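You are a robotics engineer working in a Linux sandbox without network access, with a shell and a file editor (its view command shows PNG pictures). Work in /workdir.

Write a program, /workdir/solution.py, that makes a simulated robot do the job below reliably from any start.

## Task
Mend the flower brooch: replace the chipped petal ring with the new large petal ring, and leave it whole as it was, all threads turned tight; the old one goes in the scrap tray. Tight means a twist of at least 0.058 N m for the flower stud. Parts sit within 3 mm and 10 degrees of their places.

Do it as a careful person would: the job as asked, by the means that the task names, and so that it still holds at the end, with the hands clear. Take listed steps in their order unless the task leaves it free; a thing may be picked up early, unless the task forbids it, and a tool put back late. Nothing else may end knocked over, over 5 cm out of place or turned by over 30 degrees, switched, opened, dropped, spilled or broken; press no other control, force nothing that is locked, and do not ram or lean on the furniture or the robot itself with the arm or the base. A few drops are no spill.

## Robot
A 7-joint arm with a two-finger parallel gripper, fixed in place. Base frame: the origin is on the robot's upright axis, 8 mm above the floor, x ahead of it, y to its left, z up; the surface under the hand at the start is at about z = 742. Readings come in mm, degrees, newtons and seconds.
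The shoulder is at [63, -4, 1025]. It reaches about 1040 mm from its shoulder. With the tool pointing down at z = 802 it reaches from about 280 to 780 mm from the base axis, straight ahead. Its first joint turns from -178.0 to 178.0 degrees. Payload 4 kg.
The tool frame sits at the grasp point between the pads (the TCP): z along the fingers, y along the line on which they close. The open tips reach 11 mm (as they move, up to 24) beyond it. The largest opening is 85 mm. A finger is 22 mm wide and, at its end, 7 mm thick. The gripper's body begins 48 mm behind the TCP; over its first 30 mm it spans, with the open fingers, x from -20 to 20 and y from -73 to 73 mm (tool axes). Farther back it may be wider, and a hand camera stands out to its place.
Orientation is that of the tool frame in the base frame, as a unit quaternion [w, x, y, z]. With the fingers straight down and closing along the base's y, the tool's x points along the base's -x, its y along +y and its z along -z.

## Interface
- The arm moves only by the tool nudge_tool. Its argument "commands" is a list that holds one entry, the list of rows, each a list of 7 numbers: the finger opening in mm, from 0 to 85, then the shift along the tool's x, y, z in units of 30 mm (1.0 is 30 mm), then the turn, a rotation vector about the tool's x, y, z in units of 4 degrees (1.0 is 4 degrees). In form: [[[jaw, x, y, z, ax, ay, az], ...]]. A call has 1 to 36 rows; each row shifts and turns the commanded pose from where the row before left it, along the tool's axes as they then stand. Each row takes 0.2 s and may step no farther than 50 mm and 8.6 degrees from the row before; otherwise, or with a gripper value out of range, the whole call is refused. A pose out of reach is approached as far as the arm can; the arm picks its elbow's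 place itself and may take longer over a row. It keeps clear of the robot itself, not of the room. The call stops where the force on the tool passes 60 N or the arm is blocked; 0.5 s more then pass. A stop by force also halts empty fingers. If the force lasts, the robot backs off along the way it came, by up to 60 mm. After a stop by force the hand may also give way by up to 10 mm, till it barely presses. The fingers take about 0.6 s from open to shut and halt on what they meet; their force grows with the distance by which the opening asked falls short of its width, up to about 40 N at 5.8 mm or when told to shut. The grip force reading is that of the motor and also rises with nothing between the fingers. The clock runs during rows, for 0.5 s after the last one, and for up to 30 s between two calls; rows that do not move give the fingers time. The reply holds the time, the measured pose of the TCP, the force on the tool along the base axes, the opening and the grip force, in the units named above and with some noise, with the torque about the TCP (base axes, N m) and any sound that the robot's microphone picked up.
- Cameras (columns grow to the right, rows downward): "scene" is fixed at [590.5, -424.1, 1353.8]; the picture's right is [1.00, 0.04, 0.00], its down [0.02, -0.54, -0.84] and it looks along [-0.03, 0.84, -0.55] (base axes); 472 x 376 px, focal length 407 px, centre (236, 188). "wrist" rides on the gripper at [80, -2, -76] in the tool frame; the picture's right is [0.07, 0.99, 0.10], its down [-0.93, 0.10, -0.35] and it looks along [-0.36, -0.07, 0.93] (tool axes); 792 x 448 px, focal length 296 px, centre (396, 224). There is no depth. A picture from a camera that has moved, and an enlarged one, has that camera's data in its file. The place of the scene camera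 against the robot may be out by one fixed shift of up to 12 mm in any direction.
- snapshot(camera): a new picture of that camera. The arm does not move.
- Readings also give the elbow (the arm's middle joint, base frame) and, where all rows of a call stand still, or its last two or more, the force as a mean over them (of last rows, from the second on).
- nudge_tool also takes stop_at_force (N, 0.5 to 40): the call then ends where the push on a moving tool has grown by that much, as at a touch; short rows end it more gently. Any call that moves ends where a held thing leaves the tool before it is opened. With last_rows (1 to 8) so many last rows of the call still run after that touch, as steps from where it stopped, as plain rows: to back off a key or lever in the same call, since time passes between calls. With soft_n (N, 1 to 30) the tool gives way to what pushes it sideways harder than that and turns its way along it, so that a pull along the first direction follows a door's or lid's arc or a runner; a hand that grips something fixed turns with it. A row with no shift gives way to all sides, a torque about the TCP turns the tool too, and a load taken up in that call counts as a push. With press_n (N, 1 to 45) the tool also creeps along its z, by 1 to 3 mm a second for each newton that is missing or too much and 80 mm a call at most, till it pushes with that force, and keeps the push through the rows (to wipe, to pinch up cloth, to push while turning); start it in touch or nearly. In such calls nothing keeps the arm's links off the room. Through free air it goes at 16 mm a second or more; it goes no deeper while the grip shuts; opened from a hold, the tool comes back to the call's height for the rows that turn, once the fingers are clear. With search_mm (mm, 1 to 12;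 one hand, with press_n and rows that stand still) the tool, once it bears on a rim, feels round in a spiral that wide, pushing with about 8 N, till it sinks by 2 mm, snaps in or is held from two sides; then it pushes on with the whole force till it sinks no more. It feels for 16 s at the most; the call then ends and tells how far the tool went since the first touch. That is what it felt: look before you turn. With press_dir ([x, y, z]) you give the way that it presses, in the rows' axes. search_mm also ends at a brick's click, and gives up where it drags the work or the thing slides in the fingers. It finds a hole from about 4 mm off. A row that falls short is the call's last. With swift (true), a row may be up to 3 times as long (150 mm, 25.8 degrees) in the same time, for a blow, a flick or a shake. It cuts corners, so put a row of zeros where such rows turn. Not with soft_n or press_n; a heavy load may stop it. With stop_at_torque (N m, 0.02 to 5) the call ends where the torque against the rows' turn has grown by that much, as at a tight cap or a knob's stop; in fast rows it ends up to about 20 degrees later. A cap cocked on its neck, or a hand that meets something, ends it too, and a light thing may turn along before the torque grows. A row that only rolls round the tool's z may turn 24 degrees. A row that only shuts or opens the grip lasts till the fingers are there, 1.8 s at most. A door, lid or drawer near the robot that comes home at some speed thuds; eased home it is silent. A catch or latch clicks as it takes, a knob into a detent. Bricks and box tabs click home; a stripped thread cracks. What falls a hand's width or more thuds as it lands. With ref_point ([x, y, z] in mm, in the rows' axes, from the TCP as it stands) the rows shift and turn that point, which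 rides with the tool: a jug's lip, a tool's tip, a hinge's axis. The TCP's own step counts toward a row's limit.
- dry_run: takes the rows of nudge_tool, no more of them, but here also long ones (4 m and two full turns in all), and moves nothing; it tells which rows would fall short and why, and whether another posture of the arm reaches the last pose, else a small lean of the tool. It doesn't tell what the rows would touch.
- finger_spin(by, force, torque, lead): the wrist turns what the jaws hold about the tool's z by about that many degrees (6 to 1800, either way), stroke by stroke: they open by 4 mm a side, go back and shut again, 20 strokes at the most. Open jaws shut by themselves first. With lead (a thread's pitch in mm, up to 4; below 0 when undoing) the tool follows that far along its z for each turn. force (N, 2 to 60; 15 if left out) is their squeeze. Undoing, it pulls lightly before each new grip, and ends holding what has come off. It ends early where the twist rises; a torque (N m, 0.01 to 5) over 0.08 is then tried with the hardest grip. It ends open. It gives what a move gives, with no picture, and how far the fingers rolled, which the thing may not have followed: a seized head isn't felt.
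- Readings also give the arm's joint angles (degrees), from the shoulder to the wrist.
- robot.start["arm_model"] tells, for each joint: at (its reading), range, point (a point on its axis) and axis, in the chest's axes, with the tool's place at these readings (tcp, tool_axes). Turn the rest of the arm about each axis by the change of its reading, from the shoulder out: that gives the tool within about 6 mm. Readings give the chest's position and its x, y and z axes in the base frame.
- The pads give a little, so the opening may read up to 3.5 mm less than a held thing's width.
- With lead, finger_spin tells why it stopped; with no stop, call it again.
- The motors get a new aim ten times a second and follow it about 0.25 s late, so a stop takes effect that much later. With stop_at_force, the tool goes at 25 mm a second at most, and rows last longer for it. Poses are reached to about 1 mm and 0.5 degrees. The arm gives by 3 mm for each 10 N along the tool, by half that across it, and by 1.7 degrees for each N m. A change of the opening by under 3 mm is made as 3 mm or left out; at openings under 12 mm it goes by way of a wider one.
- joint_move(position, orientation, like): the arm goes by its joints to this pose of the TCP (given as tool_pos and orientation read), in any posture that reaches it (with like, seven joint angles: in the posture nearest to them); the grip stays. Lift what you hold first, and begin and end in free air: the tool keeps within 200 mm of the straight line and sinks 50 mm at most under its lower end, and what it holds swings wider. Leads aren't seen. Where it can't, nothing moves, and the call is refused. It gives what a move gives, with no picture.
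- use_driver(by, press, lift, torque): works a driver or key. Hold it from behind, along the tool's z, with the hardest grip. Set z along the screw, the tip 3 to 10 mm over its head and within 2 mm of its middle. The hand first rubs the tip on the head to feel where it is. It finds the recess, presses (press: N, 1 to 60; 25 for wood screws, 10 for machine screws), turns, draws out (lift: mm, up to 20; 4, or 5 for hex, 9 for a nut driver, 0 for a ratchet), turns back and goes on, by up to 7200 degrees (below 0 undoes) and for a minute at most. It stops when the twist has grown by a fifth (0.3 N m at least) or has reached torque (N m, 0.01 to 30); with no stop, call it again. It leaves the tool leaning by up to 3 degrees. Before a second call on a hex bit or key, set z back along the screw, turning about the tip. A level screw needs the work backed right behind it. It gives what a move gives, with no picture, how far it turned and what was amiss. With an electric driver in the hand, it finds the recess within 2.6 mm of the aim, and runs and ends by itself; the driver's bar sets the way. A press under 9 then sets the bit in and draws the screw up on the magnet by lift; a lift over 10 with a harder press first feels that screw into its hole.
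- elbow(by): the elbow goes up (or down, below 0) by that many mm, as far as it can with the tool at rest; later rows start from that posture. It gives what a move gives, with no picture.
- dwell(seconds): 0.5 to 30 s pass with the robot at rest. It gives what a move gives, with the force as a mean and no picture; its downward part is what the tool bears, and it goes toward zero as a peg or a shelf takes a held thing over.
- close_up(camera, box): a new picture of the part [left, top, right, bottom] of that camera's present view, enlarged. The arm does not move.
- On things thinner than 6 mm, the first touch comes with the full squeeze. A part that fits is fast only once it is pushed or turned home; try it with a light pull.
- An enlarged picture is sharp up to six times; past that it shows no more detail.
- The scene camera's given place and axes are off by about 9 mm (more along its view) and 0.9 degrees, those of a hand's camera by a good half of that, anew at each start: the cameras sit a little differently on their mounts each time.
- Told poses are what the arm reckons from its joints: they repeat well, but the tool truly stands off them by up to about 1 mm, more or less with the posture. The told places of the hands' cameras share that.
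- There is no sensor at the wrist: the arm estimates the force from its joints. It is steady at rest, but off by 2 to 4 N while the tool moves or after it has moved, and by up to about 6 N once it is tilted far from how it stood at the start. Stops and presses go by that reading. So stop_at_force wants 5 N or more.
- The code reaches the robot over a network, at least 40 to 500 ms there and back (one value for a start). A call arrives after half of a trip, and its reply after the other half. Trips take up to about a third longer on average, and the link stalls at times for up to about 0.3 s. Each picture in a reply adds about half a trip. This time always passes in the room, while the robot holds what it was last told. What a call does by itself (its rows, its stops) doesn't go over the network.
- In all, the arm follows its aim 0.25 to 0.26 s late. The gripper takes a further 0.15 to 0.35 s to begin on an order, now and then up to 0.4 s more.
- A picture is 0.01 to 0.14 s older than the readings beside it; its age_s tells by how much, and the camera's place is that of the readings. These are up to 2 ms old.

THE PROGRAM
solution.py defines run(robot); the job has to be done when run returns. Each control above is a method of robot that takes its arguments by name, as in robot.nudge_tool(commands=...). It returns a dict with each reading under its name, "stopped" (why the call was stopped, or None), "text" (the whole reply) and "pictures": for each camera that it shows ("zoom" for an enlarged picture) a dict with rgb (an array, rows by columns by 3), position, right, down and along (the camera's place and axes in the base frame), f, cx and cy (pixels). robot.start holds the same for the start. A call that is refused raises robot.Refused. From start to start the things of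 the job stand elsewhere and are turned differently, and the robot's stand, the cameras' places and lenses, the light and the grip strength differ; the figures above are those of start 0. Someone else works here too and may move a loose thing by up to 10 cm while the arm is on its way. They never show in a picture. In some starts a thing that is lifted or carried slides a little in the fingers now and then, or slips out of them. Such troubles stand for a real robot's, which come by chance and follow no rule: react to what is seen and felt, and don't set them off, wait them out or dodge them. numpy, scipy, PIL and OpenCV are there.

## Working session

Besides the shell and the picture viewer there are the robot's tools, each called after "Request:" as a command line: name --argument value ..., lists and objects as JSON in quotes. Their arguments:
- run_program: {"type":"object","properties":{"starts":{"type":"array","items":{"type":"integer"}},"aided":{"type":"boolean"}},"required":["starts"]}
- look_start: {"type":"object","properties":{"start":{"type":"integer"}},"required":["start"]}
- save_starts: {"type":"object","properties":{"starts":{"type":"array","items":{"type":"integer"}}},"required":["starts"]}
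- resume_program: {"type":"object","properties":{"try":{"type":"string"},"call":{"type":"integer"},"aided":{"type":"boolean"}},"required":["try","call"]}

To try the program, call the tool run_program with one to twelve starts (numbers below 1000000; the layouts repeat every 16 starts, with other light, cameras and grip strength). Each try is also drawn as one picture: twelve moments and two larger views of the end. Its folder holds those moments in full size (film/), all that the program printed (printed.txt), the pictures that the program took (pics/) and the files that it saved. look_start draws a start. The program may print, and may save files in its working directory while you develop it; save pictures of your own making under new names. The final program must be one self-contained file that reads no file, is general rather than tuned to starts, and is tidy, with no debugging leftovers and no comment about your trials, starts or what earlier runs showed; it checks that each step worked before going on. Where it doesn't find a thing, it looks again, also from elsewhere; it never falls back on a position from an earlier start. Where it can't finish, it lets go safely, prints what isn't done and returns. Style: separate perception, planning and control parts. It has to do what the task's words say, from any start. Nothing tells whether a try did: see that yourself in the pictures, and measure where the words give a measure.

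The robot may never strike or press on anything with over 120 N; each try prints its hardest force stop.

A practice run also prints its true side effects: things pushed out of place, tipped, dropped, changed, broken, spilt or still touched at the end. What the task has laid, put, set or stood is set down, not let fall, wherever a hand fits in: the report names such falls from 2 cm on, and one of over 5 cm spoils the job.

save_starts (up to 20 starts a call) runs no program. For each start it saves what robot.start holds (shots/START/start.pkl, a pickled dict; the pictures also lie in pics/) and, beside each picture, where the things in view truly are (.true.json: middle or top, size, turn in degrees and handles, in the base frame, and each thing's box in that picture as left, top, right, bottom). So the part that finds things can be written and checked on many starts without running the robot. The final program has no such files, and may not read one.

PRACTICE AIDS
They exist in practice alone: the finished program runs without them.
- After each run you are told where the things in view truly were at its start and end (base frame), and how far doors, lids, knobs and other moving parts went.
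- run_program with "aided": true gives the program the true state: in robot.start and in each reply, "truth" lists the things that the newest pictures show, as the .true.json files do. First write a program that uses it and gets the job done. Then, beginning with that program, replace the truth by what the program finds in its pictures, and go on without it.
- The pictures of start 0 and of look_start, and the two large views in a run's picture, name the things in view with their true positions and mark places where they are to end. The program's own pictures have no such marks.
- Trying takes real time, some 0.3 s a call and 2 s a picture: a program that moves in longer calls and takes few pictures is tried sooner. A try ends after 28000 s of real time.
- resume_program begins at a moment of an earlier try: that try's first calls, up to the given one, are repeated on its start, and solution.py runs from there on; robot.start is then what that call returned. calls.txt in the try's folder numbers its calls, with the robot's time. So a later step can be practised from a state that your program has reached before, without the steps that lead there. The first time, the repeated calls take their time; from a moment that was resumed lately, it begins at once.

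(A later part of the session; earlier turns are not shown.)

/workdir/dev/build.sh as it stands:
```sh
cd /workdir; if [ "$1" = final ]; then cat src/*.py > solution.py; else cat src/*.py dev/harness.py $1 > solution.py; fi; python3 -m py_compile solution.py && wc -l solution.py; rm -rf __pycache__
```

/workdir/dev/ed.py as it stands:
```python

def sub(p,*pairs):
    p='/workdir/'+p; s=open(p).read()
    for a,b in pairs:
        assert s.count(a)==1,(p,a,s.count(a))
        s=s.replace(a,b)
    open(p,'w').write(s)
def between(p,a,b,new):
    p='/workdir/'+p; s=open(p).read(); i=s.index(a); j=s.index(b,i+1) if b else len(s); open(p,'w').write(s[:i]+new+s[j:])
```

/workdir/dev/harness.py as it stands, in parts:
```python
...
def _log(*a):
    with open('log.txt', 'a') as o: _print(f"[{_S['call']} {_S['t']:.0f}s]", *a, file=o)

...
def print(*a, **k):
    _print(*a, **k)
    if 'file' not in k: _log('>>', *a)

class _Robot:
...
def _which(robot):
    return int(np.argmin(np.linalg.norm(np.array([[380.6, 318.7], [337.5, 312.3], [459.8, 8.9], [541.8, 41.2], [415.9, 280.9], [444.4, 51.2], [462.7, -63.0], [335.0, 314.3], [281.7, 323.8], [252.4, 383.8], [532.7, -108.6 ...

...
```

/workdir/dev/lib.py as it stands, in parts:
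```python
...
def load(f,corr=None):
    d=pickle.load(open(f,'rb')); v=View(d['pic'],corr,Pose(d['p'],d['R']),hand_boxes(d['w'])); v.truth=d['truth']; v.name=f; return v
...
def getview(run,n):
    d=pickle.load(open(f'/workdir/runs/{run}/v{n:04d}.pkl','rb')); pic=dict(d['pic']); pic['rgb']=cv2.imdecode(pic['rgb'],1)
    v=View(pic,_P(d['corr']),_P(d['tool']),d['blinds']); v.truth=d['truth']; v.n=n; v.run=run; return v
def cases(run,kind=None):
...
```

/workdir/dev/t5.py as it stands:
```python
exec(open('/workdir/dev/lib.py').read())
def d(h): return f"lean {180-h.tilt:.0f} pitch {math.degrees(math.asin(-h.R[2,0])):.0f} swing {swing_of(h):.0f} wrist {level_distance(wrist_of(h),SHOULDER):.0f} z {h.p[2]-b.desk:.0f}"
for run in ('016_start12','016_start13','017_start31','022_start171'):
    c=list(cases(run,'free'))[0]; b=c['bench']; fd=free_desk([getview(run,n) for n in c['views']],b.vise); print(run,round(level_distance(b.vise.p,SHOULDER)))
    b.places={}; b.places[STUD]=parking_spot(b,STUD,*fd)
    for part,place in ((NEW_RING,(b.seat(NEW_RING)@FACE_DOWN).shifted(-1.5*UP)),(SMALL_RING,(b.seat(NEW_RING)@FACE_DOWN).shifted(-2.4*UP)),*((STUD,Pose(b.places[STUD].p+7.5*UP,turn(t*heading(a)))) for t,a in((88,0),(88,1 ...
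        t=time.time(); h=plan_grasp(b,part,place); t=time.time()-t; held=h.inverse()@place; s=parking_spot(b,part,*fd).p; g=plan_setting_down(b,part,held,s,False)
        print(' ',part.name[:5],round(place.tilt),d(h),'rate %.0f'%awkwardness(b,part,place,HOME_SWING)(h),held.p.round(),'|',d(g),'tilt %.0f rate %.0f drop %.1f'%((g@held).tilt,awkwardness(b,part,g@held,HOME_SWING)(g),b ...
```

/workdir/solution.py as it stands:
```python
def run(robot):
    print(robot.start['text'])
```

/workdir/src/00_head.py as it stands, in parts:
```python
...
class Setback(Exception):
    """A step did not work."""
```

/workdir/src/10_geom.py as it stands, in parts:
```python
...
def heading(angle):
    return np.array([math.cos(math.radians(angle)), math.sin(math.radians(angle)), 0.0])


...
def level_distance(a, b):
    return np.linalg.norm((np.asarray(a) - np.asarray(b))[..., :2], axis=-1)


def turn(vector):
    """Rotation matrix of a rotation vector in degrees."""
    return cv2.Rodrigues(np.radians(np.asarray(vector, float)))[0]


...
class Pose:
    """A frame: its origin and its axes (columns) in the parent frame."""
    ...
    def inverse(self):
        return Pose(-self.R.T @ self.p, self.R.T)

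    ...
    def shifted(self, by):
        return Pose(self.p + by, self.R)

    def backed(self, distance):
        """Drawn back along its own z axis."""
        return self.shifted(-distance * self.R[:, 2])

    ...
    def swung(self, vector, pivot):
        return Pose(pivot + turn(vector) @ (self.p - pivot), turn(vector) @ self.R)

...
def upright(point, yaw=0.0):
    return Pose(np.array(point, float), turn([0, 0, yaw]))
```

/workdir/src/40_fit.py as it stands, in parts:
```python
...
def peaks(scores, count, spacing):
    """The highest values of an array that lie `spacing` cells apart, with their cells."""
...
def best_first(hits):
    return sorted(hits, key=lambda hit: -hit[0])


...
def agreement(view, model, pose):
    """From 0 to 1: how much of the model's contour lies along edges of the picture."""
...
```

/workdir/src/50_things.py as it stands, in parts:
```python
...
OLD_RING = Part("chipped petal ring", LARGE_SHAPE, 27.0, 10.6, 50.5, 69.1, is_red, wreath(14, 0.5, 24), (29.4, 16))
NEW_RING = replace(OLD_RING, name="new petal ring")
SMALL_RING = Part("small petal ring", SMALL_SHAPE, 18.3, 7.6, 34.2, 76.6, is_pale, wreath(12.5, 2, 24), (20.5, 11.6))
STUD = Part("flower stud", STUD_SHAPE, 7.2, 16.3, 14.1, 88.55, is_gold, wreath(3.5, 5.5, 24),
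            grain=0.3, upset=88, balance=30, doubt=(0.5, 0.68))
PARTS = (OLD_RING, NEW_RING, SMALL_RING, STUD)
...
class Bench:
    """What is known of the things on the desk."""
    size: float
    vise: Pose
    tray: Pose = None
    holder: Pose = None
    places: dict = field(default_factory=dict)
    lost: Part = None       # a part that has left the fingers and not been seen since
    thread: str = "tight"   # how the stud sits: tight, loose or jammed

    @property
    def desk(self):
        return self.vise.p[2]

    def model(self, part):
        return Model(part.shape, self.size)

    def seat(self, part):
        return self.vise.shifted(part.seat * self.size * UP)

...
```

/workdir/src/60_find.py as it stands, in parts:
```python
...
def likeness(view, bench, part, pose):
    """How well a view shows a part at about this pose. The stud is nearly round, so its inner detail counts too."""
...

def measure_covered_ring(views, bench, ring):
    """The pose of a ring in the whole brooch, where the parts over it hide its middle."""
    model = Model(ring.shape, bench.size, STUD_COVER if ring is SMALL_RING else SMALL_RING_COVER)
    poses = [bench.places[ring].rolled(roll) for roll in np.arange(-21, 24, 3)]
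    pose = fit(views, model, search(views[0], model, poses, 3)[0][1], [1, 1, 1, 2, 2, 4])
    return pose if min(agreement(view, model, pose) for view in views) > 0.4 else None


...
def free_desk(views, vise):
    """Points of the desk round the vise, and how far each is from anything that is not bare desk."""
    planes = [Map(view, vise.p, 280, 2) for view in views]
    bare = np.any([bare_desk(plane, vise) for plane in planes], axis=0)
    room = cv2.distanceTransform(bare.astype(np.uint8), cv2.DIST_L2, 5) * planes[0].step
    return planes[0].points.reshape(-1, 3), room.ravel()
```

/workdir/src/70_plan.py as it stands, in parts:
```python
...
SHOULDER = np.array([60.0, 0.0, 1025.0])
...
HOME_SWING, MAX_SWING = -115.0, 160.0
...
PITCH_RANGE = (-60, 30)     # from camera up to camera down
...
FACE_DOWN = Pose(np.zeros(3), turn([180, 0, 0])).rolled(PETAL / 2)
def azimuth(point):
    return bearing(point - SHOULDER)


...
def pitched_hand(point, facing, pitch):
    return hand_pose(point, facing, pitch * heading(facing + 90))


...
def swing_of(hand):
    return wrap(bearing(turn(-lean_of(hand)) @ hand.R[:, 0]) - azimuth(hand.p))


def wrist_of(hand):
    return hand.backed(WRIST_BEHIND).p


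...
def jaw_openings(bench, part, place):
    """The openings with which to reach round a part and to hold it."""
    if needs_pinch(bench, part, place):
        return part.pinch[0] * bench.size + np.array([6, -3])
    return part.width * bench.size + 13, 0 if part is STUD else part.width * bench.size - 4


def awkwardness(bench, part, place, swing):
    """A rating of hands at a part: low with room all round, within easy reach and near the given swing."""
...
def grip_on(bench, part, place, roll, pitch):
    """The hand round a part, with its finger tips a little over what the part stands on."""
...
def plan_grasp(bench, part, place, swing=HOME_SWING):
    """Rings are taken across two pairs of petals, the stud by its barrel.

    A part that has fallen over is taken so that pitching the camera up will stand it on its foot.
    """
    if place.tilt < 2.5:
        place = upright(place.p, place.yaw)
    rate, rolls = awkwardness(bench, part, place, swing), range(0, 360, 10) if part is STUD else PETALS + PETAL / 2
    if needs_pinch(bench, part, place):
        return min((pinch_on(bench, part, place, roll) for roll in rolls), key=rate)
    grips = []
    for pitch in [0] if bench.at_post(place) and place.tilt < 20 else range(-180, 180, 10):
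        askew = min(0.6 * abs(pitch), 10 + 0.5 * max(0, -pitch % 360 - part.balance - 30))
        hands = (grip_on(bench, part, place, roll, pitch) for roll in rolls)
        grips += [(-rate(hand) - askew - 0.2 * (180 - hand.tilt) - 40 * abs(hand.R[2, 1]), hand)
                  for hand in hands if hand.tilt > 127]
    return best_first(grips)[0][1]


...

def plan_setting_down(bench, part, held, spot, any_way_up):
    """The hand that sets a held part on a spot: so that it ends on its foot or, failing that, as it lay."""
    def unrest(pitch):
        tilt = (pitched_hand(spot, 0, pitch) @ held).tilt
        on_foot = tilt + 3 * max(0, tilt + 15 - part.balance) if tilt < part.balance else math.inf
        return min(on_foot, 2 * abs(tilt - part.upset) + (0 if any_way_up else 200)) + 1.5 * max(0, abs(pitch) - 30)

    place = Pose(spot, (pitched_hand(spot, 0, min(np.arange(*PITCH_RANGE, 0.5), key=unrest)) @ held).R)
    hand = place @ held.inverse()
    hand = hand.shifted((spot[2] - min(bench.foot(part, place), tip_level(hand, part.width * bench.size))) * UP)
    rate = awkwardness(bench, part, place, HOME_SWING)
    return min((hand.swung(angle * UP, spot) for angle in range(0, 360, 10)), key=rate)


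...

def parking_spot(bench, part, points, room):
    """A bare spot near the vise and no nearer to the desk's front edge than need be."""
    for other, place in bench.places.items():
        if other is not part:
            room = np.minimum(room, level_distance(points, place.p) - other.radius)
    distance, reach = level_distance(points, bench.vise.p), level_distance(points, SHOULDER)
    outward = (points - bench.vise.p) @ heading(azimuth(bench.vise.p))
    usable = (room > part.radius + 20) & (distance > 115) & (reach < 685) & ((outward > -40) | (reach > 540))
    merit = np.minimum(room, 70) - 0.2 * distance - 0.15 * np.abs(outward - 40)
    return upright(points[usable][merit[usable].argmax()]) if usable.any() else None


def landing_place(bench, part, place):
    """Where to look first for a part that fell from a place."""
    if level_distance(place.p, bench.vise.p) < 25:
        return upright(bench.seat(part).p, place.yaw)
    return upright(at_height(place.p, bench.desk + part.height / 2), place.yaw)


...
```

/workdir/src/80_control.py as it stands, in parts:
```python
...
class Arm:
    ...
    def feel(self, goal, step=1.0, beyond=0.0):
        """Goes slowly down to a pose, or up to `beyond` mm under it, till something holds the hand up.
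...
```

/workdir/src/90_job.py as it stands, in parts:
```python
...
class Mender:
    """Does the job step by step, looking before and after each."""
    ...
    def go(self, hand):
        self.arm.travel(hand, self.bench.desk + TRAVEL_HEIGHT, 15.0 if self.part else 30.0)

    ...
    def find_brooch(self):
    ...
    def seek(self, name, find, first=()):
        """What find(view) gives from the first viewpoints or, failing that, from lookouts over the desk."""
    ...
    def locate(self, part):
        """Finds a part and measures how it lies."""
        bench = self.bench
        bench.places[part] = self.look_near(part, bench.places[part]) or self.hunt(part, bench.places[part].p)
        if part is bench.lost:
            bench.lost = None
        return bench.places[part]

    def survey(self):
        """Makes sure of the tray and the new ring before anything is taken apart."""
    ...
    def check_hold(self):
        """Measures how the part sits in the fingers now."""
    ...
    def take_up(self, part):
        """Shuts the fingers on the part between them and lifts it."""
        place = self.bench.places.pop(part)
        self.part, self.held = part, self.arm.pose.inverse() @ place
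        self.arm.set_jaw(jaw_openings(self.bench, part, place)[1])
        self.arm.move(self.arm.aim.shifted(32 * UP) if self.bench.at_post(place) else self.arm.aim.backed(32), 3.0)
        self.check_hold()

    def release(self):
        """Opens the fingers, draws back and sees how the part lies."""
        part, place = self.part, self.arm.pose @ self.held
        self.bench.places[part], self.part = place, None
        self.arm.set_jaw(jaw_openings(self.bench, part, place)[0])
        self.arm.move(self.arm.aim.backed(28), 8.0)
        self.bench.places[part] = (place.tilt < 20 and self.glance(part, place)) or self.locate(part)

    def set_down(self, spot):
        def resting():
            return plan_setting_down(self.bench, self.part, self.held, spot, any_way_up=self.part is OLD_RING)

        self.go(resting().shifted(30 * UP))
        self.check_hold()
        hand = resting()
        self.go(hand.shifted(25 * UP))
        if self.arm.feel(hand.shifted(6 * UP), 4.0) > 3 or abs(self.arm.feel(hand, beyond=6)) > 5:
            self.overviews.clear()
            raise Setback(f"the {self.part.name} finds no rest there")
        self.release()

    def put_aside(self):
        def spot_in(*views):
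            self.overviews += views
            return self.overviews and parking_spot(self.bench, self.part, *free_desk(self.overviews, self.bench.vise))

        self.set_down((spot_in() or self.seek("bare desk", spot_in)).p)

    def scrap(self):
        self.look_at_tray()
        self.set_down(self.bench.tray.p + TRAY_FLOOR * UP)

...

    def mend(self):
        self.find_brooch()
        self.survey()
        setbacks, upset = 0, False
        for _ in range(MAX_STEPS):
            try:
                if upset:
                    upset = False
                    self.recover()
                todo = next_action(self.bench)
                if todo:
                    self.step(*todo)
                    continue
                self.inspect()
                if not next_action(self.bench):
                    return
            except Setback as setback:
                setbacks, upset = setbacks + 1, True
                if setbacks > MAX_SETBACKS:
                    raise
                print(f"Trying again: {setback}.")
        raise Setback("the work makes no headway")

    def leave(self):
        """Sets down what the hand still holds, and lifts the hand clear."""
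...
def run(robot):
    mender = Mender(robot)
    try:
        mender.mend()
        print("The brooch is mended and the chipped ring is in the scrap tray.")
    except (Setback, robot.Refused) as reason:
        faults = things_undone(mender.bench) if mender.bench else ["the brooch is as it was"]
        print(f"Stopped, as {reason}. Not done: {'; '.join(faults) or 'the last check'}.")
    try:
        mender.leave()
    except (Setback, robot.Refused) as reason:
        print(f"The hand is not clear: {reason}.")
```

```bash
cd /workdir && python3 - <<'E'
exec(open('dev/ed.py').read())
sub('src/70_plan.py',("""        askew = min(0.6 * abs(pitch), 10 + 0.5 * max(0, -pitch % 360 - part.balance - 30))
""","""        tilt_left = abs(pitch - np.clip(pitch, *PITCH_RANGE))
        askew = min(0.6 * abs(pitch), 10) + min(max(0, tilt_left + 30 - part.balance) ** 2 / 20, 80)
"""))
sub('src/50_things.py',("balance=30","balance=33"))
E
python3 dev/t5.py
cat > dev/t21.py <<'E'
exec(open('/workdir/dev/lib.py').read())
E=[];D=[]
for r in sum((runs(p) for p in sys.argv[1:]),[]):
    for c in cases(r,'rest'):
        if len(c['views'])<2 or not c['result']: continue
        views=[getview(r,n) for n in c['views']]; bench=c['bench']; t=views[-1].truth['flower stud']['centre']
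        poses = [bench.seat(STUD).shifted(dz * UP) for dz in np.arange(-3, 7, 1.5)]
        row=[]
        for sp in (0.1,0.1,0.4):
            poses = [fit(views, bench.model(STUD), pose, [sp, sp, 3, 0.01, 0.01, 0.01], STUD.grain) for pose in poses]
            row.append([(p.p[2]-t[2],p.p[2]-bench.seat(STUD).p[2],level_distance(p.p,bench.vise.p),*[likeness(v,bench,STUD,p) for v in views],*[agreement(v,bench.model(STUD),p) for v in views]) for p in poses])
        D.append((r,np.array(row)))
pickle.dump(D,open('/tmp/rest.pkl','wb'))
E
python3 dev/t21.py '022*' '017*' '016*'; python3 - <<'E'
import pickle,numpy as np
np.set_printoptions(precision=2,suppress=True,linewidth=200)
D=pickle.load(open('/tmp/rest.pkl','rb'))
print(D[12][1][1]); print(D[13][1][1])
for k in range(3):
  for name,f in (('like',lambda a:a[:,3]+a[:,4]),('agree',lambda a:a[:,5]+a[:,6]),('like+bias',lambda a:a[:,3]+a[:,4]+0.04*a[:,1]),('like-off',lambda a:a[:,3]+a[:,4]-0.2*a[:,2])):
    e=np.array([d[k][f(d[k]).argmax(),0] for r,d in D]); rs=np.array([r for r,d in D]); w=np.concatenate([e[rs==r]-np.median(e[rs==r]) for r in set(rs)])
    print(k,name,e.mean().round(2),e.std().round(2),e.min().round(1),e.max().round(1),w.std().round(2),w.min().round(1),w.max().round(1))
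E
```

```text
016_start12 469
  new p 180 lean 50 pitch 50 swing -111 wrist 437 z 75 rate 13 [-3.  0. 14.] | lean 53 pitch -53 swing -136 wrist 673 z 36 tilt 77 rate 0 drop 0.0
  small 180 lean 50 pitch 50 swing -111 wrist 437 z 75 rate 38 [-3.  0. 17.] | lean 53 pitch -53 swing -136 wrist 674 z 29 tilt 77 rate 0 drop 0.0
  flowe 88 lean 2 pitch -2 swing -124 wrist 527 z 26 rate 0 [-4.  0. 19.] | lean 60 pitch -60 swing -116 wrist 690 z 23 tilt 30 rate 0 drop 0.0
  flowe 88 lean 28 pitch 28 swing -4 wrist 683 z 28 rate 2 [-3.  0. 25.] | lean 42 pitch -42 swing -116 wrist 647 z 31 tilt 18 rate 0 drop 0.0
  flowe 88 lean 28 pitch 28 swing 114 wrist 476 z 28 rate 5 [-3.  0. 25.] | lean 42 pitch -42 swing -116 wrist 647 z 31 tilt 18 rate 0 drop 0.0
  flowe 148 lean 2 pitch -2 swing -64 wrist 519 z 23 rate 1 [-2.  0. 15.] | lean 60 pitch -60 swing -116 wrist 688 z 22 tilt 90 rate 0 drop 5.2
  flowe 173 lean 3 pitch 3 swing -124 wrist 513 z 25 rate 0 [-1.  0. 17.] | lean 60 pitch -60 swing -116 wrist 690 z 22 tilt 110 rate 0 drop 2.9
016_start13 645
  new p 180 lean 50 pitch 50 swing 130 wrist 518 z 76 rate 15 [-3.  0. 14.] | lean 53 pitch -53 swing -73 wrist 538 z 36 tilt 77 rate 1 drop 0.0
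  small 180 lean 50 pitch 50 swing 129 wrist 518 z 77 rate 39 [-3.  0. 17.] | lean 53 pitch -53 swing -63 wrist 493 z 30 tilt 77 rate 1 drop 0.0
  flowe 88 lean 13 pitch 8 swing -130 wrist 608 z 28 rate 0 [-4.  0. 22.] | lean 60 pitch -60 swing -83 wrist 700 z 24 tilt 20 rate 54 drop 0.0
  flowe 88 lean 2 pitch -2 swing -11 wrist 677 z 26 rate 2 [-4. -0. 19.] | lean 60 pitch -60 swing -82 wrist 699 z 24 tilt 30 rate 73 drop 0.0
  flowe 88 lean 18 pitch 18 swing 108 wrist 658 z 28 rate 5 [-4.  0. 23.] | lean 52 pitch -52 swing -83 wrist 694 z 27 tilt 18 rate 1 drop 0.0
  flowe 148 lean 2 pitch -2 swing -71 wrist 681 z 23 rate 1 [-2. -0. 15.] | lean 60 pitch -60 swing -82 wrist 699 z 22 tilt 90 rate 82 drop 5.1
  flowe 173 lean 7 pitch -7 swing -131 wrist 711 z 25 rate 0 [ 0.  0. 18.] | lean 60 pitch -60 swing -83 wrist 700 z 22 tilt 120 rate 82 drop 2.3
017_start31 671
  new p 180 lean 50 pitch 50 swing 94 wrist 694 z 76 rate 21 [-3.  0. 14.] | lean 53 pitch -53 swing -96 wrist 635 z 37 tilt 77 rate 0 drop 0.0
  small 180 lean 50 pitch 50 swing 94 wrist 694 z 77 rate 42 [-3.  0. 17.] | lean 53 pitch -53 swing -86 wrist 595 z 30 tilt 77 rate 1 drop 0.0
  flowe 88 lean 28 pitch 28 swing -145 wrist 442 z 28 rate 1 [-3.  0. 25.] | lean 42 pitch -42 swing -118 wrist 694 z 31 tilt 18 rate 0 drop 0.0
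  flowe 88 lean 2 pitch -2 swing -26 wrist 560 z 26 rate 2 [-4.  0. 19.] | lean 60 pitch -60 swing -47 wrist 424 z 24 tilt 30 rate 2 drop 0.0
  flowe 88 lean 28 pitch 28 swing 92 wrist 579 z 28 rate 5 [-3.  0. 25.] | lean 42 pitch -42 swing -118 wrist 694 z 31 tilt 18 rate 0 drop 0.0
  flowe 148 lean 2 pitch -2 swing -86 wrist 566 z 23 rate 1 [-2.  0. 15.] | lean 60 pitch -60 swing -47 wrist 425 z 22 tilt 90 rate 2 drop 5.1
  flowe 173 lean 3 pitch 3 swing -146 wrist 552 z 25 rate 1 [-1.  0. 17.] | lean 60 pitch -60 swing -47 wrist 424 z 22 tilt 110 rate 2 drop 2.8
022_start171 555
  new p 180 lean 50 pitch 50 swing -70 wrist 679 z 76 rate 38 [-3.  0. 14.] | lean 53 pitch -53 swing -99 wrist 712 z 36 tilt 77 rate 0 drop 0.0
  small 180 lean 50 pitch 50 swing 63 wrist 703 z 76 rate 42 [-3.  0. 17.] | lean 53 pitch -53 swing -79 wrist 628 z 30 tilt 77 rate 1 drop 0.0
  flowe 88 lean 28 pitch 28 swing -104 wrist 585 z 28 rate 0 [-3.  0. 25.] | lean 42 pitch -42 swing -107 wrist 698 z 31 tilt 18 rate 0 drop 0.0
  flowe 88 lean 18 pitch 18 swing 15 wrist 709 z 28 rate 3 [-4.  0. 23.] | lean 52 pitch -52 swing 46 wrist 460 z 27 tilt 18 rate 4 drop 0.0
  flowe 88 lean 13 pitch 8 swing 133 wrist 530 z 28 rate 6 [-4.  0. 22.] | lean 60 pitch -60 swing 46 wrist 451 z 24 tilt 20 rate 4 drop 0.0
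  flowe 148 lean 2 pitch -2 swing -45 wrist 599 z 23 rate 2 [-2.  0. 15.] | lean 60 pitch -60 swing 46 wrist 452 z 22 tilt 90 rate 4 drop 5.1
  flowe 173 lean 3 pitch 3 swing -105 wrist 602 z 25 rate 0 [-1.  0. 17.] | lean 60 pitch -60 swing 46 wrist 451 z 22 tilt 110 rate 4 drop 2.8
[[-1.07 -0.13  0.05  0.79  0.73  0.74  0.69]
 [-0.38  0.56  0.17  0.78  0.73  0.74  0.74]
 [-0.38  0.56  0.17  0.78  0.73  0.74  0.74]
 [-0.38  0.56  0.18  0.78  0.73  0.74  0.74]
 [-0.39  0.55  0.17  0.78  0.73  0.74  0.74]
 [ 1.37  2.3   0.12  0.76  0.72  0.63  0.26]
 [ 5.47  6.41  0.12  0.22  0.13  0.3   0.17]]
[[-5.48 -2.55  0.16  0.57  0.32  0.59  0.44]
 [-1.61  1.33  0.25  0.77  0.75  0.73  0.74]
 [-1.53  1.41  0.32  0.77  0.74  0.73  0.73]
 [-1.52  1.42  0.33  0.77  0.74  0.73  0.73]
 [-1.52  1.42  0.32  0.77  0.74  0.73  0.73]
 [-1.44  1.5   0.28  0.77  0.75  0.74  0.73]
 [-0.2   2.74  0.19  0.76  0.75  0.69  0.41]]
0 like -0.09 0.7 -2.4 1.2 0.58 -2.2 1.3
0 agree 0.04 0.64 -1.9 1.3 0.43 -1.1 1.3
0 like+bias 0.42 0.72 -1.2 2.7 0.58 -1.6 2.2
0 like-off -0.12 0.85 -2.4 2.0 0.69 -2.2 2.1
1 like -0.07 0.74 -2.6 1.3 0.57 -2.2 1.2
1 agree 0.09 0.66 -1.9 1.4 0.46 -1.1 1.2
1 like+bias 0.33 0.7 -1.7 2.3 0.58 -1.2 1.8
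1 like-off -0.13 0.73 -2.6 1.2 0.57 -1.9 1.7
2 like 0.17 0.74 -1.9 1.8 0.55 -2.5 1.6
2 agree 0.21 0.72 -1.9 1.9 0.5 -1.3 1.6
2 like+bias 0.31 0.76 -1.8 2.0 0.56 -1.3 2.0
2 like-off 0.18 0.7 -1.9 1.8 0.49 -1.3 1.6
```

```bash
cd /workdir && python3 - <<'E'
exec(open('dev/ed.py').read())
between('src/60_find.py','    poses = [bench.seat(STUD).shifted(dz * UP) for dz','def measure_covered_ring','''    model, starts = bench.model(STUD), [bench.seat(STUD).shifted(dz * UP) for dz in np.arange(-3, 7)]
    poses = [fit(views, model, start, [0.1, 0.1, 3, 0.01, 0.01, 0.01], STUD.grain) for start in starts]
    best = max(poses, key=lambda pose: sum(agreement(view, model, pose) for view in views))
    return best if np.mean([likeness(view, bench, STUD, best) for view in views]) > 0.48 else None


''')
sub('src/60_find.py',("    return planes[0].points.reshape(-1, 3), room.ravel()","    return planes[0].points, room"),
 ('''"""Points of the desk round the vise, and how far each is from anything that is not bare desk."""''','''"""A grid of points on the desk round the vise, and how far each is from anything but bare desk."""'''))
sub('src/70_plan.py',("hand.tilt > 127","hand.tilt > 134"))
between('src/70_plan.py','def parking_spot','def landing_place','''def parking_spot(bench, part, held, points, room):
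    """A bare spot near the vise that suits the hand, no nearer to the desk's front edge than need be."""
    def trouble(spot):
        hand = plan_setting_down(bench, part, held, spot)
        return awkwardness(bench, part, hand @ held, HOME_SWING)(hand)

    taken = [(place.p, other.radius) for other, place in bench.places.items()] + [(p, 10) for p in bench.bad_spots]
    room = np.min([room, *(level_distance(points, point) - radius for point, radius in taken)], axis=0)
    distance, reach = level_distance(points, bench.vise.p), level_distance(points, SHOULDER)
    outward = (points - bench.vise.p) @ heading(azimuth(bench.vise.p))
    usable = (room > part.radius + 20) & (distance > 115) & (reach < 685) & ((outward > -40) | (reach > 540))
    merits = usable * (200 + np.minimum(room, 70) - 0.2 * distance - 0.15 * np.abs(outward - 40))
    spots = [(merit - trouble(points[cell]), points[cell]) for merit, cell in peaks(merits, 10, 20) if merit > 0]
    return upright(best_first(spots)[0][1]) if spots else None


''')
sub('src/70_plan.py',("def plan_setting_down(bench, part, held, spot, any_way_up):","def plan_setting_down(bench, part, held, spot):"),
 ("(0 if any_way_up else 200)","(0 if part is OLD_RING else 200)"))
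sub('src/50_things.py',("    lost: Part = None  ","    bad_spots: list = field(default_factory=list)   # where a part found no rest\n    lost: Part = None  "))
between('src/90_job.py','    def set_down(self, spot):','    def scrap','''    def set_down(self, spot):
        bench, part = self.bench, self.part
        self.go(plan_setting_down(bench, part, self.held, spot).shifted(30 * UP))
        self.check_hold()
        hand = plan_setting_down(bench, part, self.held, spot)
        self.go(hand.shifted(25 * UP))
        if self.arm.feel(hand.shifted(6 * UP), 4.0) > 3 or abs(self.arm.feel(hand, beyond=6)) > 5:
            self.overviews.clear()
            bench.bad_spots.append(spot)
            raise Setback(f"the {part.name} finds no rest there")
        self.release()

    def put_aside(self):
        def spot_in(*views):
            self.overviews += views
            return parking_spot(self.bench, self.part, self.held, *free_desk(self.overviews, self.bench.vise))

        spot = spot_in() if self.overviews else None
        self.set_down((spot or self.seek("bare desk", spot_in)).p)

''')
E
cat > dev/t5.py <<'E'
exec(open('/workdir/dev/lib.py').read())
def d(h): return f"lean {180-h.tilt:.0f} pitch {math.degrees(math.asin(-h.R[2,0])):.0f} swing {swing_of(h):.0f} wrist {level_distance(wrist_of(h),SHOULDER):.0f} z {h.p[2]-b.desk:.0f}"
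H=Pose(np.array([0,0,17.]),turn([180,0,0]))
for run in sum((runs(p) for p in sys.argv[1:]),[]):
    c=list(cases(run,'free'))
    if not c: continue
    c=c[0]; b=c['bench']; fd=free_desk([getview(run,n) for n in c['views']],b.vise)
    b.places={}; t=time.time(); s0=parking_spot(b,STUD,H,*fd); t=time.time()-t
    if not s0: print(run,'none'); continue
    out=[]
    for part,place in ((NEW_RING,(b.seat(NEW_RING)@FACE_DOWN).shifted(-1.5*UP)),(SMALL_RING,(b.seat(NEW_RING)@FACE_DOWN).shifted(-2.4*UP)),*((STUD,Pose(s0.p+7.5*UP,turn(t*heading(a)))) for t,a in((88,0),(88,120),(88,240)))):
        b.places={STUD:s0}; h=plan_grasp(b,part,place); held=h.inverse()@place; b.places.pop(part,0); s=parking_spot(b,part,held,*fd)
        if not s: out.append('NOSPOT'); continue
        g=plan_setting_down(b,part,held,s.p)
        out.append('%s l%.0f r%.0f > l%.0f t%.0f r%.0f |'%(part.name[:3],180-h.tilt,awkwardness(b,part,place,HOME_SWING)(h),180-g.tilt,(g@held).tilt,awkwardness(b,part,g@held,HOME_SWING)(g)))
    print(run,round(level_distance(b.vise.p,SHOULDER)),'%.1fs'%t,*out)
E
python3 dev/t5.py '016*' '017*' '022*'
```

```text
016_start12 469 0.4s new l40 r16 > l60 t80 r0 | sma l40 r34 > l60 t80 r0 | flo l2 r0 > l60 t30 r0 | flo l28 r2 > l42 t18 r0 | flo l28 r5 > l42 t18 r0 |
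016_start13 645 0.4s new l40 r19 > l60 t80 r1 | sma l40 r37 > l60 t80 r1 | flo l13 r0 > l60 t20 r4 | flo l2 r2 > l60 t30 r2 | flo l18 r5 > l52 t18 r1 |
016_start14 643 0.4s new l40 r15 > l60 t80 r1 | sma l40 r33 > l60 t80 r9 | flo l28 r0 > l42 t18 r1 | flo l2 r3 > l60 t30 r3 | flo l2 r5 > l60 t30 r3 |
016_start15 672 0.4s new l40 r18 > l60 t80 r1 | sma l40 r35 > l60 t80 r1 | flo l28 r0 > l42 t18 r0 | flo l18 r2 > l52 t18 r1 | flo l28 r5 > l42 t18 r0 |
016_start16 597 0.4s new l40 r23 > l60 t80 r1 | sma l40 r42 > l60 t80 r1 | flo l21 r0 > l60 t20 r1 | flo l8 r2 > l60 t20 r1 | flo l28 r5 > l42 t18 r1 |
016_start17 514 0.4s new l40 r15 > l60 t80 r1 | sma l40 r33 > l60 t80 r1 | flo l2 r0 > l60 t30 r1 | flo l18 r2 > l52 t18 r1 | flo l18 r5 > l52 t18 r1 |
017_start25 642 0.4s new l40 r19 > l60 t80 r1 | sma l40 r38 > l60 t80 r1 | flo l28 r0 > l42 t18 r2 | flo l18 r2 > l52 t18 r2 | flo l18 r5 > l52 t18 r2 |
017_start26 593 0.4s new l40 r21 > l60 t80 r4 | sma l40 r40 > l60 t80 r4 | flo l13 r0 > l60 t20 r1 | flo l8 r2 > l60 t20 r1 | flo l28 r5 > l42 t18 r0 |
017_start27 553 0.4s new l30 r8 > l60 t90 r2 | sma l40 r42 > l60 t80 r1 | flo l28 r0 > l42 t18 r0 | flo l18 r3 > l52 t18 r4 | flo l8 r10 > l60 t20 r4 |
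017_start31 671 0.4s new l40 r18 > l60 t80 r1 | sma l40 r35 > l60 t80 r1 | flo l28 r1 > l42 t18 r0 | flo l2 r2 > l60 t30 r2 | flo l28 r5 > l42 t18 r0 |
017_start34 640 0.4s new l40 r24 > l60 t80 r0 | sma l40 r43 > l60 t80 r4 | flo l8 r1 > l60 t20 r1 | flo l13 r2 > l60 t20 r1 | flo l28 r5 > l42 t18 r1 |
017_start37 581 0.4s new l40 r22 > l60 t80 r1 | sma l40 r40 > l60 t80 r1 | flo l28 r0 > l42 t18 r3 | flo l8 r3 > l60 t20 r3 | flo l2 r5 > l60 t30 r3 |
022_start110 643 0.4s new l40 r15 > l60 t80 r3 | sma l40 r33 > l60 t80 r3 | flo l20 r0 > l52 t18 r1 | flo l2 r2 > l60 t30 r3 | flo l18 r5 > l52 t18 r1 |
022_start121 641 0.4s new l40 r19 > l60 t80 r1 | sma l40 r38 > l60 t80 r1 | flo l28 r0 > l42 t18 r2 | flo l18 r4 > l52 t18 r3 | flo l18 r5 > l52 t18 r3 |
022_start138 595 0.4s new l40 r22 > l60 t80 r4 | sma l40 r41 > l60 t80 r4 | flo l13 r0 > l60 t20 r1 | flo l8 r2 > l60 t20 r1 | flo l28 r5 > l42 t18 r0 |
022_start158 644 0.4s new l40 r15 > l60 t80 r1 | sma l40 r33 > l60 t80 r4 | flo l28 r0 > l42 t18 r1 | flo l2 r3 > l60 t30 r3 | flo l21 r10 > l60 t20 r3 |
022_start164 627 0.4s new l40 r16 > l60 t80 r3 | sma l40 r34 > l60 t80 r3 | flo l18 r1 > l52 t18 r2 | flo l13 r3 > l60 t20 r3 | flo l28 r5 > l42 t18 r1 |
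022_start171 555 0.4s new l30 r9 > l60 t90 r1 | sma l40 r42 > l60 t80 r1 | flo l28 r0 > l42 t18 r0 | flo l18 r3 > l52 t18 r4 | flo l13 r6 > l60 t20 r4 |
022_start175 672 0.4s new l40 r18 > l60 t80 r1 | sma l40 r35 > l60 t80 r1 | flo l28 r1 > l42 t18 r0 | flo l2 r2 > l60 t30 r1 | flo l28 r5 > l42 t18 r0 |
022_start38 629 0.4s new l40 r20 > l60 t80 r0 | sma l40 r39 > l60 t80 r1 | flo l28 r0 > l42 t18 r2 | flo l8 r3 > l60 t20 r1 | flo l20 r5 > l52 t18 r1 |
```

```bash
cd /workdir && python3 - <<'E'
exec(open('dev/ed.py').read())
sub('src/90_job.py',("""    def mend(self):
        self.find_brooch()
        self.survey()
        setbacks""","""    def mend(self):
        setbacks"""),("        mender.mend()\n","        mender.find_brooch()\n        mender.survey()\n        mender.mend()\n"))
E
cat > dev/x8.py <<'E'

class _Done(Exception): pass

def _flip(m, part):
    a, b = m.arm, m.bench; place = m.locate(part); place = upright(place.p, place.yaw)
    hand = min((grip_on(b, part, place, r, 44) for r in PETALS + 22.5), key=awkwardness(b, part, place, HOME_SWING))
    a.jaw = jaw_openings(b, part, place)[0]; m.go(hand.backed(24)); a.feel(hand, 2.0); m.take_up(part)
    held = pitched_hand([0, 0, 0], 0, -140).backed(14).inverse()
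    spot = parking_spot(b, NEW_RING, held, *free_desk(m.overviews, b.vise)).p
    h = plan_setting_down(b, NEW_RING, held, spot); h = h.swung(8 * h.R[:, 1] * np.sign(np.cross(-UP, h.R[:, 2]) @ h.R[:, 1]), h.p).shifted((8 if part is SMALL_RING else 12) * UP)
    m.go(h); _log('FLIP at tilt', (h @ m.held).tilt); m.release(); _log('FLIPPED', part.name, b.places[part].tilt)

def run(robot):
    n = _which(robot); part = [NEW_RING, SMALL_RING, NEW_RING, SMALL_RING, OLD_RING][n % 5]
    m = Mender(_Robot(robot)); m.find_brooch(); m.survey(); b = m.bench; step0 = m.step; st = dict(done=False)
    trigger = {NEW_RING: (SMALL_RING, 'mount'), SMALL_RING: (SMALL_RING, 'put aside'), OLD_RING: (OLD_RING, 'scrap')}[part]
    def step(p, action):
        if (p, action) == trigger and not st['done']:
            st['done'] = True; return _flip(m, part)
        if (p, action) == (STUD, 'mount'): raise _Done
        return step0(p, action)
    m.step = step
    try: m.mend()
    except _Done: print('DONE')
    except Setback as s: print('FAILED', s)
    m.leave()
E
sh dev/build.sh dev/x8.py
```

```text
1784 solution.py
```

Request:
run_program --starts '[0,1,3,4,12,13]' --aided true

```text
start 0: the program crashed; ended at 552 s after 206 calls; force stops 0; side effects: brooch large is still touched; picture: runs/034_start0/film.png
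truly, at the start (base frame, mm): brooch vise middle [583.0, 286.0, 785.0], turned -34.0 degrees; large petal ring middle [731.0, 163.0, 758.0], turned -21.0 degrees; small petal ring middle [583.0, 286.0, 818.0], turned -34.0 degrees; flower stud middle [583.0, 286.0, 830.0], turned -179.0 degrees; chipped petal ring middle [583.0, 286.0, 810.0], turned -34.0 degrees; brooch scrap top [389.0, 403.0, 746.0], turned -59.0 degrees; scrap tray middle [389.0, 403.0, 753.0], turned -59.0 degrees; petal holder middle [716.0, 182.0, 750.0], turned -21.0 degrees
truly, at the end (base frame, mm): brooch vise middle [583.0, 286.0, 785.0], turned -34.0 degrees; large petal ring middle [583.0, 286.0, 842.0], turned -34.0 degrees; small petal ring middle [589.0, 157.0, 746.0], turned -32.0 degrees; flower stud middle [561.0, 410.0, 750.0], turned 168.0 degrees; chipped petal ring middle [390.0, 404.0, 751.0], turned 97.0 degrees; brooch scrap top [389.0, 403.0, 746.0], turned -59.0 degrees; petal holder middle [716.0, 182.0, 750.0], turned -21.0 degrees; scrap tray middle [389.0, 403.0, 753.0], turned -59.0 degrees; leaflet middle [927.0, 444.0, 937.0], turned -46.0 degrees; label printer print button middle [798.0, 594.0, 830.0], slid to -0.0 (shut 0.0, open 2.0); label printer power button middle [749.0, 641.0, 830.0], slid to -0.0 (shut 0.0, open 2.0); label printer middle [787.0, 630.0, 785.0], turned -44.0 degrees
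truly, parts that move: label printer power button slides from 0 (shut) to 2 (open) mm: -0 at the start, -0 to -0 on the way, -0 at the end; label printer lid turns from 0 (shut) to 100 (open) degrees: -0 at the start, -0 to -0 on the way, -0 at the end; label printer print button slides from 0 (shut) to 2 (open) mm: -0 at the start, -0 to -0 on the way, -0 at the end; code scanner power button slides from 0 (shut) to 2 (open) mm: -0 at the start, -0 to -0 on the way, -0 at the end; earring drawer slides from 0 (shut) to 392 (open) mm: 0 at the start, 0 to 0 on the way, 0 at the end
Trying again: a part slipped from the fingers.
Traceback (most recent call last):
  File "solution.py", line 1781, in run
    try: m.mend()
         ~~~~~~^^
  File "solution.py", line 1572, in mend
    self.step(*todo)
    ~~~~~~~~~^^^^^^^
  File "solution.py", line 1777, in step
    st['done'] = True; return _flip(m, part)
                              ~~~~~^^^^^^^^^
  File "solution.py", line 1765, in _flip
    a.jaw = jaw_openings(b, part, place)[0]; m.go(hand.backed(24)); a.feel(hand, 2.0); m.take_up(part)
                                                                                       ~~~~~~~~~^^^^^^
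  File "solution.py", line 1694, in g
    r = f(self, *a, **k)
  File "solution.py", line 1448, in take_up
    self.check_hold()
    ~~~~~~~~~~~~~~~^^
  File "solution.py", line 1426, in check_hold
    place = self.glance(self.part, self.arm.pose @ self.held)
  File "solution.py", line 1341, in glance
    return measure_part([self.eyes.zoom(guess.p, part.radius + 14)], self.bench, part, guess)
  File "solution.py", line 1657, in g
    t0 = _time.time(); r = f(*a, **k)
                           ~^^^^^^^^^
  File "solution.py", line 766, in measure_part
    hits = [search(view, model, poses, 14, part.grain)[0][1] for view in views]
            ~~~~~~^^^^^^^^^^^^^^^^^^^^^^^^^^^^^^^^^^^^
  File "solution.py", line 354, in search
    plane = Map(view, at_height(pose.p, z), radius + half * step, step)
  File "solution.py", line 289, in __init__
    x, y = np.meshgrid(*[np.arange(-half, half + 1) * step] * 2)
           ~~~~~~~~~~~^^^^^^^^^^^^^^^^^^^^^^^^^^^^^^^^^^^^^^^^^^
numpy._core._exceptions._ArrayMemoryError: Unable to allocate 126. GiB for an array with shape (130027, 130027) and data type float64

start 1: the program ran to its end; ended at 949 s after 375 calls; force stops 0; side effects: none; picture: runs/034_start1/film.png
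truly, at the start (base frame, mm): brooch vise middle [501.0, 263.0, 802.0], turned -77.0 degrees; large petal ring middle [698.0, 138.0, 775.0], turned 53.0 degrees; small petal ring middle [501.0, 263.0, 836.0], turned -77.0 degrees; flower stud middle [501.0, 263.0, 848.0], turned -77.0 degrees; chipped petal ring middle [501.0, 263.0, 828.0], turned -77.0 degrees; brooch scrap top [383.0, 412.0, 762.0], turned -70.0 degrees; scrap tray middle [383.0, 412.0, 769.0], turned -70.0 degrees
truly, at the end (base frame, mm): brooch vise middle [501.0, 263.0, 802.0], turned -77.0 degrees; large petal ring middle [501.0, 262.0, 828.0], turned 58.0 degrees; small petal ring middle [501.0, 262.0, 836.0], turned -77.0 degrees; flower stud middle [551.0, 430.0, 765.0], turned -2.0 degrees; chipped petal ring middle [382.0, 414.0, 767.0], turned 43.0 degrees; brooch scrap top [383.0, 412.0, 762.0], turned -70.0 degrees; scrap tray middle [383.0, 412.0, 769.0], turned -70.0 degrees; petal holder middle [684.0, 149.0, 767.0], turned -25.0 degrees; label printer print button middle [752.0, 599.0, 846.0], slid to -0.0 (shut 0.0, open 2.0)
truly, parts that move: label printer print button slides from 0 (shut) to 2 (open) mm: -0 at the start, -0 to -0 on the way, -0 at the end; label printer power button slides from 0 (shut) to 2 (open) mm: -0 at the start, -0 to -0 on the way, -0 at the end; label printer lid turns from 0 (shut) to 100 (open) degrees: -0 at the start, -0 to -0 on the way, -0 at the end; code scanner power button slides from 0 (shut) to 2 (open) mm: -0 at the start, -0 to -0 on the way, -0 at the end; seal embosser handle turns from 0 (shut) to 18 (open) degrees: -0 at the start, -0 to -0 on the way, -0 at the end
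Trying again: the small petal ring is not in the fingers.
Trying again: the small petal ring is not in the fingers.
Trying again: the small petal ring is not in the fingers.
Trying again: the small petal ring is not in the fingers.
Trying again: the small petal ring is not in the fingers.
Trying again: the small petal ring is not in the fingers.
Trying again: the small petal ring is not in the fingers.
Trying again: the small petal ring is not in the fingers.
Trying again: the small petal ring is not in the fingers.
DONE

start 3: the program ran to its end; ended at 582 s after 222 calls; force stops 0; side effects: none; picture: runs/034_start3/film.png
truly, at the start (base frame, mm): brooch vise middle [551.0, 179.0, 796.0], turned -81.0 degrees; large petal ring middle [659.0, 94.0, 758.0], turned -36.0 degrees; small petal ring middle [551.0, 179.0, 828.0], turned -81.0 degrees; flower stud middle [551.0, 179.0, 840.0], turned -81.0 degrees; chipped petal ring middle [551.0, 179.0, 821.0], turned -81.0 degrees; brooch scrap top [487.0, 373.0, 757.0], turned -31.0 degrees; petal holder middle [760.0, 62.0, 761.0], turned -40.0 degrees; scrap tray middle [487.0, 373.0, 764.0], turned -31.0 degrees
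truly, at the end (base frame, mm): brooch vise middle [551.0, 179.0, 796.0], turned -81.0 degrees; large petal ring middle [551.0, 178.0, 821.0], turned -36.0 degrees; small petal ring middle [550.0, 178.0, 828.0], turned -81.0 degrees; flower stud middle [555.0, 248.0, 760.0], turned 170.0 degrees; chipped petal ring middle [487.0, 373.0, 762.0], turned 82.0 degrees; brooch scrap top [487.0, 373.0, 757.0], turned -31.0 degrees; scrap tray middle [487.0, 373.0, 764.0], turned -31.0 degrees; petal holder middle [760.0, 62.0, 761.0], turned -40.0 degrees; leaflet middle [935.0, 293.0, 948.0], turned -54.0 degrees; label printer print button middle [848.0, 470.0, 841.0], slid to -0.0 (shut 0.0, open 2.0)
truly, parts that move: label printer print button slides from 0 (shut) to 2 (open) mm: -0 at the start, -0 to -0 on the way, -0 at the end; label printer power button slides from 0 (shut) to 2 (open) mm: -0 at the start, -0 to -0 on the way, -0 at the end; label printer lid turns from 0 (shut) to 100 (open) degrees: -0 at the start, -0 to -0 on the way, -0 at the end
Trying again: a part slipped from the fingers.
DONE

start 4: the program crashed; ended at 363 s after 110 calls; force stops 0; side effects: brooch chipped is still touched; picture: runs/034_start4/film.png
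truly, at the start (base frame, mm): brooch vise middle [511.0, 437.0, 795.0], turned -91.0 degrees; large petal ring middle [647.0, 244.0, 768.0], turned -29.0 degrees; small petal ring middle [511.0, 437.0, 828.0], turned -91.0 degrees; flower stud middle [511.0, 437.0, 840.0], turned -91.0 degrees; chipped petal ring middle [511.0, 437.0, 820.0], turned -91.0 degrees; brooch scrap top [331.0, 502.0, 755.0], turned -55.0 degrees; petal holder middle [646.0, 258.0, 760.0], turned -35.0 degrees; scrap tray middle [331.0, 502.0, 762.0], turned -55.0 degrees
truly, at the end (base frame, mm): brooch vise middle [511.0, 437.0, 795.0], turned -91.0 degrees; large petal ring middle [647.0, 244.0, 768.0], turned -29.0 degrees; small petal ring middle [491.0, 502.0, 756.0], turned -63.0 degrees; flower stud middle [624.0, 386.0, 760.0], turned 78.0 degrees; chipped petal ring middle [511.0, 436.0, 853.0], turned -92.0 degrees; brooch scrap top [331.0, 502.0, 755.0], turned -55.0 degrees; scrap tray middle [331.0, 502.0, 762.0], turned -55.0 degrees; petal holder middle [646.0, 258.0, 760.0], turned -35.0 degrees; label printer print button middle [702.0, 721.0, 839.0], slid to -0.0 (shut 0.0, open 2.0); label printer power button middle [649.0, 764.0, 839.0], slid to -0.0 (shut 0.0, open 2.0); leaflet middle [851.0, 596.0, 946.0], turned -39.0 degrees; label printer middle [687.0, 756.0, 794.0], turned -39.0 degrees; label printer lid middle [722.0, 800.0, 849.0], turned to -0.0 degrees (shut 0.0, open 100.0)
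truly, parts that move: label printer print button slides from 0 (shut) to 2 (open) mm: -0 at the start, -0 to -0 on the way, -0 at the end; label printer power button slides from 0 (shut) to 2 (open) mm: -0 at the start, -0 to -0 on the way, -0 at the end; label printer lid turns from 0 (shut) to 100 (open) degrees: -0 at the start, -0 to -0 on the way, -0 at the end; code scanner power button slides from 0 (shut) to 2 (open) mm: -0 at the start, -0 to -0 on the way, -0 at the end
Traceback (most recent call last):
  File "solution.py", line 1781, in run
    try: m.mend()
         ~~~~~~^^
  File "solution.py", line 1572, in mend
    self.step(*todo)
    ~~~~~~~~~^^^^^^^
  File "solution.py", line 1777, in step
    st['done'] = True; return _flip(m, part)
                              ~~~~~^^^^^^^^^
  File "solution.py", line 1765, in _flip
    a.jaw = jaw_openings(b, part, place)[0]; m.go(hand.backed(24)); a.feel(hand, 2.0); m.take_up(part)
                                                                                       ~~~~~~~~~^^^^^^
  File "solution.py", line 1694, in g
    r = f(self, *a, **k)
  File "solution.py", line 1448, in take_up
    self.check_hold()
    ~~~~~~~~~~~~~~~^^
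  File "solution.py", line 1426, in check_hold
    place = self.glance(self.part, self.arm.pose @ self.held)
  File "solution.py", line 1341, in glance
    return measure_part([self.eyes.zoom(guess.p, part.radius + 14)], self.bench, part, guess)
  File "solution.py", line 1657, in g
    t0 = _time.time(); r = f(*a, **k)
                           ~^^^^^^^^^
  File "solution.py", line 766, in measure_part
    hits = [search(view, model, poses, 14, part.grain)[0][1] for view in views]
            ~~~~~~^^^^^^^^^^^^^^^^^^^^^^^^^^^^^^^^^^^^
  File "solution.py", line 357, in search
    kernel = np.zeros((2 * half + 1, 2 * half + 1, 2), np.float32)
numpy._core._exceptions._ArrayMemoryError: Unable to allocate 28.1 GiB for an array with shape (61397, 61397, 2) and data type float32

start 12: the program did not end by itself; ended at 434 s after 170 calls; force stops 0; side effects: brooch large is still touched; picture: runs/034_start12/film.png
truly, at the start (base frame, mm): brooch vise middle [497.0, 170.0, 794.0], turned -92.0 degrees; large petal ring middle [603.0, 77.0, 767.0], turned 32.0 degrees; small petal ring middle [497.0, 170.0, 827.0], turned -92.0 degrees; flower stud middle [497.0, 170.0, 840.0], turned 85.0 degrees; chipped petal ring middle [497.0, 170.0, 820.0], turned -92.0 degrees; brooch scrap top [346.0, 380.0, 755.0], turned -29.0 degrees; scrap tray middle [346.0, 380.0, 762.0], turned -29.0 degrees
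truly, at the end (base frame, mm): brooch vise middle [497.0, 170.0, 794.0], turned -92.0 degrees; large petal ring middle [497.0, 170.0, 852.0], turned 43.0 degrees; small petal ring middle [565.0, 275.0, 755.0], turned -68.0 degrees; flower stud middle [489.0, 296.0, 759.0], turned 23.0 degrees; chipped petal ring middle [346.0, 379.0, 760.0], turned 82.0 degrees; brooch scrap top [346.0, 380.0, 755.0], turned -29.0 degrees; petal holder middle [651.0, 73.0, 759.0], turned -51.0 degrees; scrap tray middle [346.0, 380.0, 762.0], turned -29.0 degrees; leaflet middle [885.0, 339.0, 945.0], turned -50.0 degrees; label printer print button middle [779.0, 505.0, 838.0], slid to -0.0 (shut 0.0, open 2.0)
truly, parts that move: label printer power button slides from 0 (shut) to 2 (open) mm: -0 at the start, -0 to -0 on the way, -0 at the end; code scanner power button slides from 0 (shut) to 2 (open) mm: -0 at the start, -0 to -0 on the way, -0 at the end; label printer lid turns from 0 (shut) to 100 (open) degrees: -0 at the start, -0 to -0 on the way, -0 at the end; label printer print button slides from 0 (shut) to 2 (open) mm: -0 at the start, -0 to -0 on the way, -0 at the end

start 13: the program ran to its end; ended at 961 s after 458 calls; force stops 0; side effects: none; picture: runs/034_start13/film.png
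truly, at the start (base frame, mm): brooch vise middle [612.0, 333.0, 798.0], turned -18.0 degrees; large petal ring middle [676.0, 132.0, 769.0], turned -8.0 degrees; small petal ring middle [612.0, 333.0, 831.0], turned -18.0 degrees; flower stud middle [612.0, 333.0, 844.0], turned -18.0 degrees; chipped petal ring middle [612.0, 333.0, 824.0], turned -18.0 degrees; brooch scrap top [437.0, 470.0, 757.0], turned -26.0 degrees
truly, at the end (base frame, mm): brooch vise middle [612.0, 333.0, 798.0], turned -18.0 degrees; large petal ring middle [612.0, 333.0, 824.0], turned 72.0 degrees; small petal ring middle [612.0, 333.0, 832.0], turned -108.0 degrees; flower stud middle [572.0, 422.0, 761.0], turned 67.0 degrees; chipped petal ring middle [438.0, 470.0, 763.0], turned 97.0 degrees; brooch scrap top [437.0, 470.0, 757.0], turned -26.0 degrees; petal holder middle [703.0, 181.0, 762.0], turned -74.0 degrees; scrap tray middle [437.0, 470.0, 764.0], turned -26.0 degrees; label printer print button middle [843.0, 563.0, 841.0], slid to -0.0 (shut 0.0, open 2.0); leaflet middle [960.0, 406.0, 948.0], turned -52.0 degrees; label printer power button middle [801.0, 616.0, 841.0], slid to -0.0 (shut 0.0, open 2.0); label printer middle [837.0, 600.0, 796.0], turned -52.0 degrees; label printer lid middle [881.0, 634.0, 851.0], turned to -0.0 degrees (shut 0.0, open 100.0); label roll middle [880.0, 633.0, 797.0], turned -142.0 degrees
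truly, parts that move: label printer power button slides from 0 (shut) to 2 (open) mm: -0 at the start, -0 to -0 on the way, -0 at the end; label printer lid turns from 0 (shut) to 100 (open) degrees: -0 at the start, -0 to -0 on the way, -0 at the end; code scanner power button slides from 0 (shut) to 2 (open) mm: -0 at the start, -0 to -0 on the way, -0 at the end; label printer print button slides from 0 (shut) to 2 (open) mm: -0 at the start, -0 to -0 on the way, -0 at the end; seal embosser handle turns from 0 (shut) to 18 (open) degrees: -0 at the start, -0 to -0 on the way, -0 at the end
Trying again: the small petal ring is not in the fingers.
Trying again: the arm does not reach there.
Trying again: the arm does not reach there.
Trying again: the arm does not reach there.
Trying again: the arm does not reach there.
Trying again: the arm does not reach there.
Trying again: the arm does not reach there.
Trying again: the arm does not reach there.
Trying again: the arm does not reach there.
Trying again: the arm does not reach there.
DONE
```

```bash
cd /workdir && cat dev/lg.sh; sh dev/lg.sh 034_start1 'FLIP at' 200 | grep -v "^.*vise" | head -24; echo ...;  sh dev/lg.sh 034_start1 'FLIP at' 200 | tail -48 | head -32; sh dev/lg.sh 034_start13 'FLIP at' 200 | head -40
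```

```text
# compact log: lg.sh run [from-pattern]
sed -n "/${2:-.}/,\$p" /workdir/runs/$1/log.txt | sed -E 's/ [0-9]+s\]/]/; s/  +/ /g; s/ yaw -?[0-9.]+ tilt/ t/; s/\(true yaw [-0-9.]+ tilt/(t/; s/petal //; s/\[ /[/g; s/ \]/]/g' | cut -c1-${3:-170}
...
```

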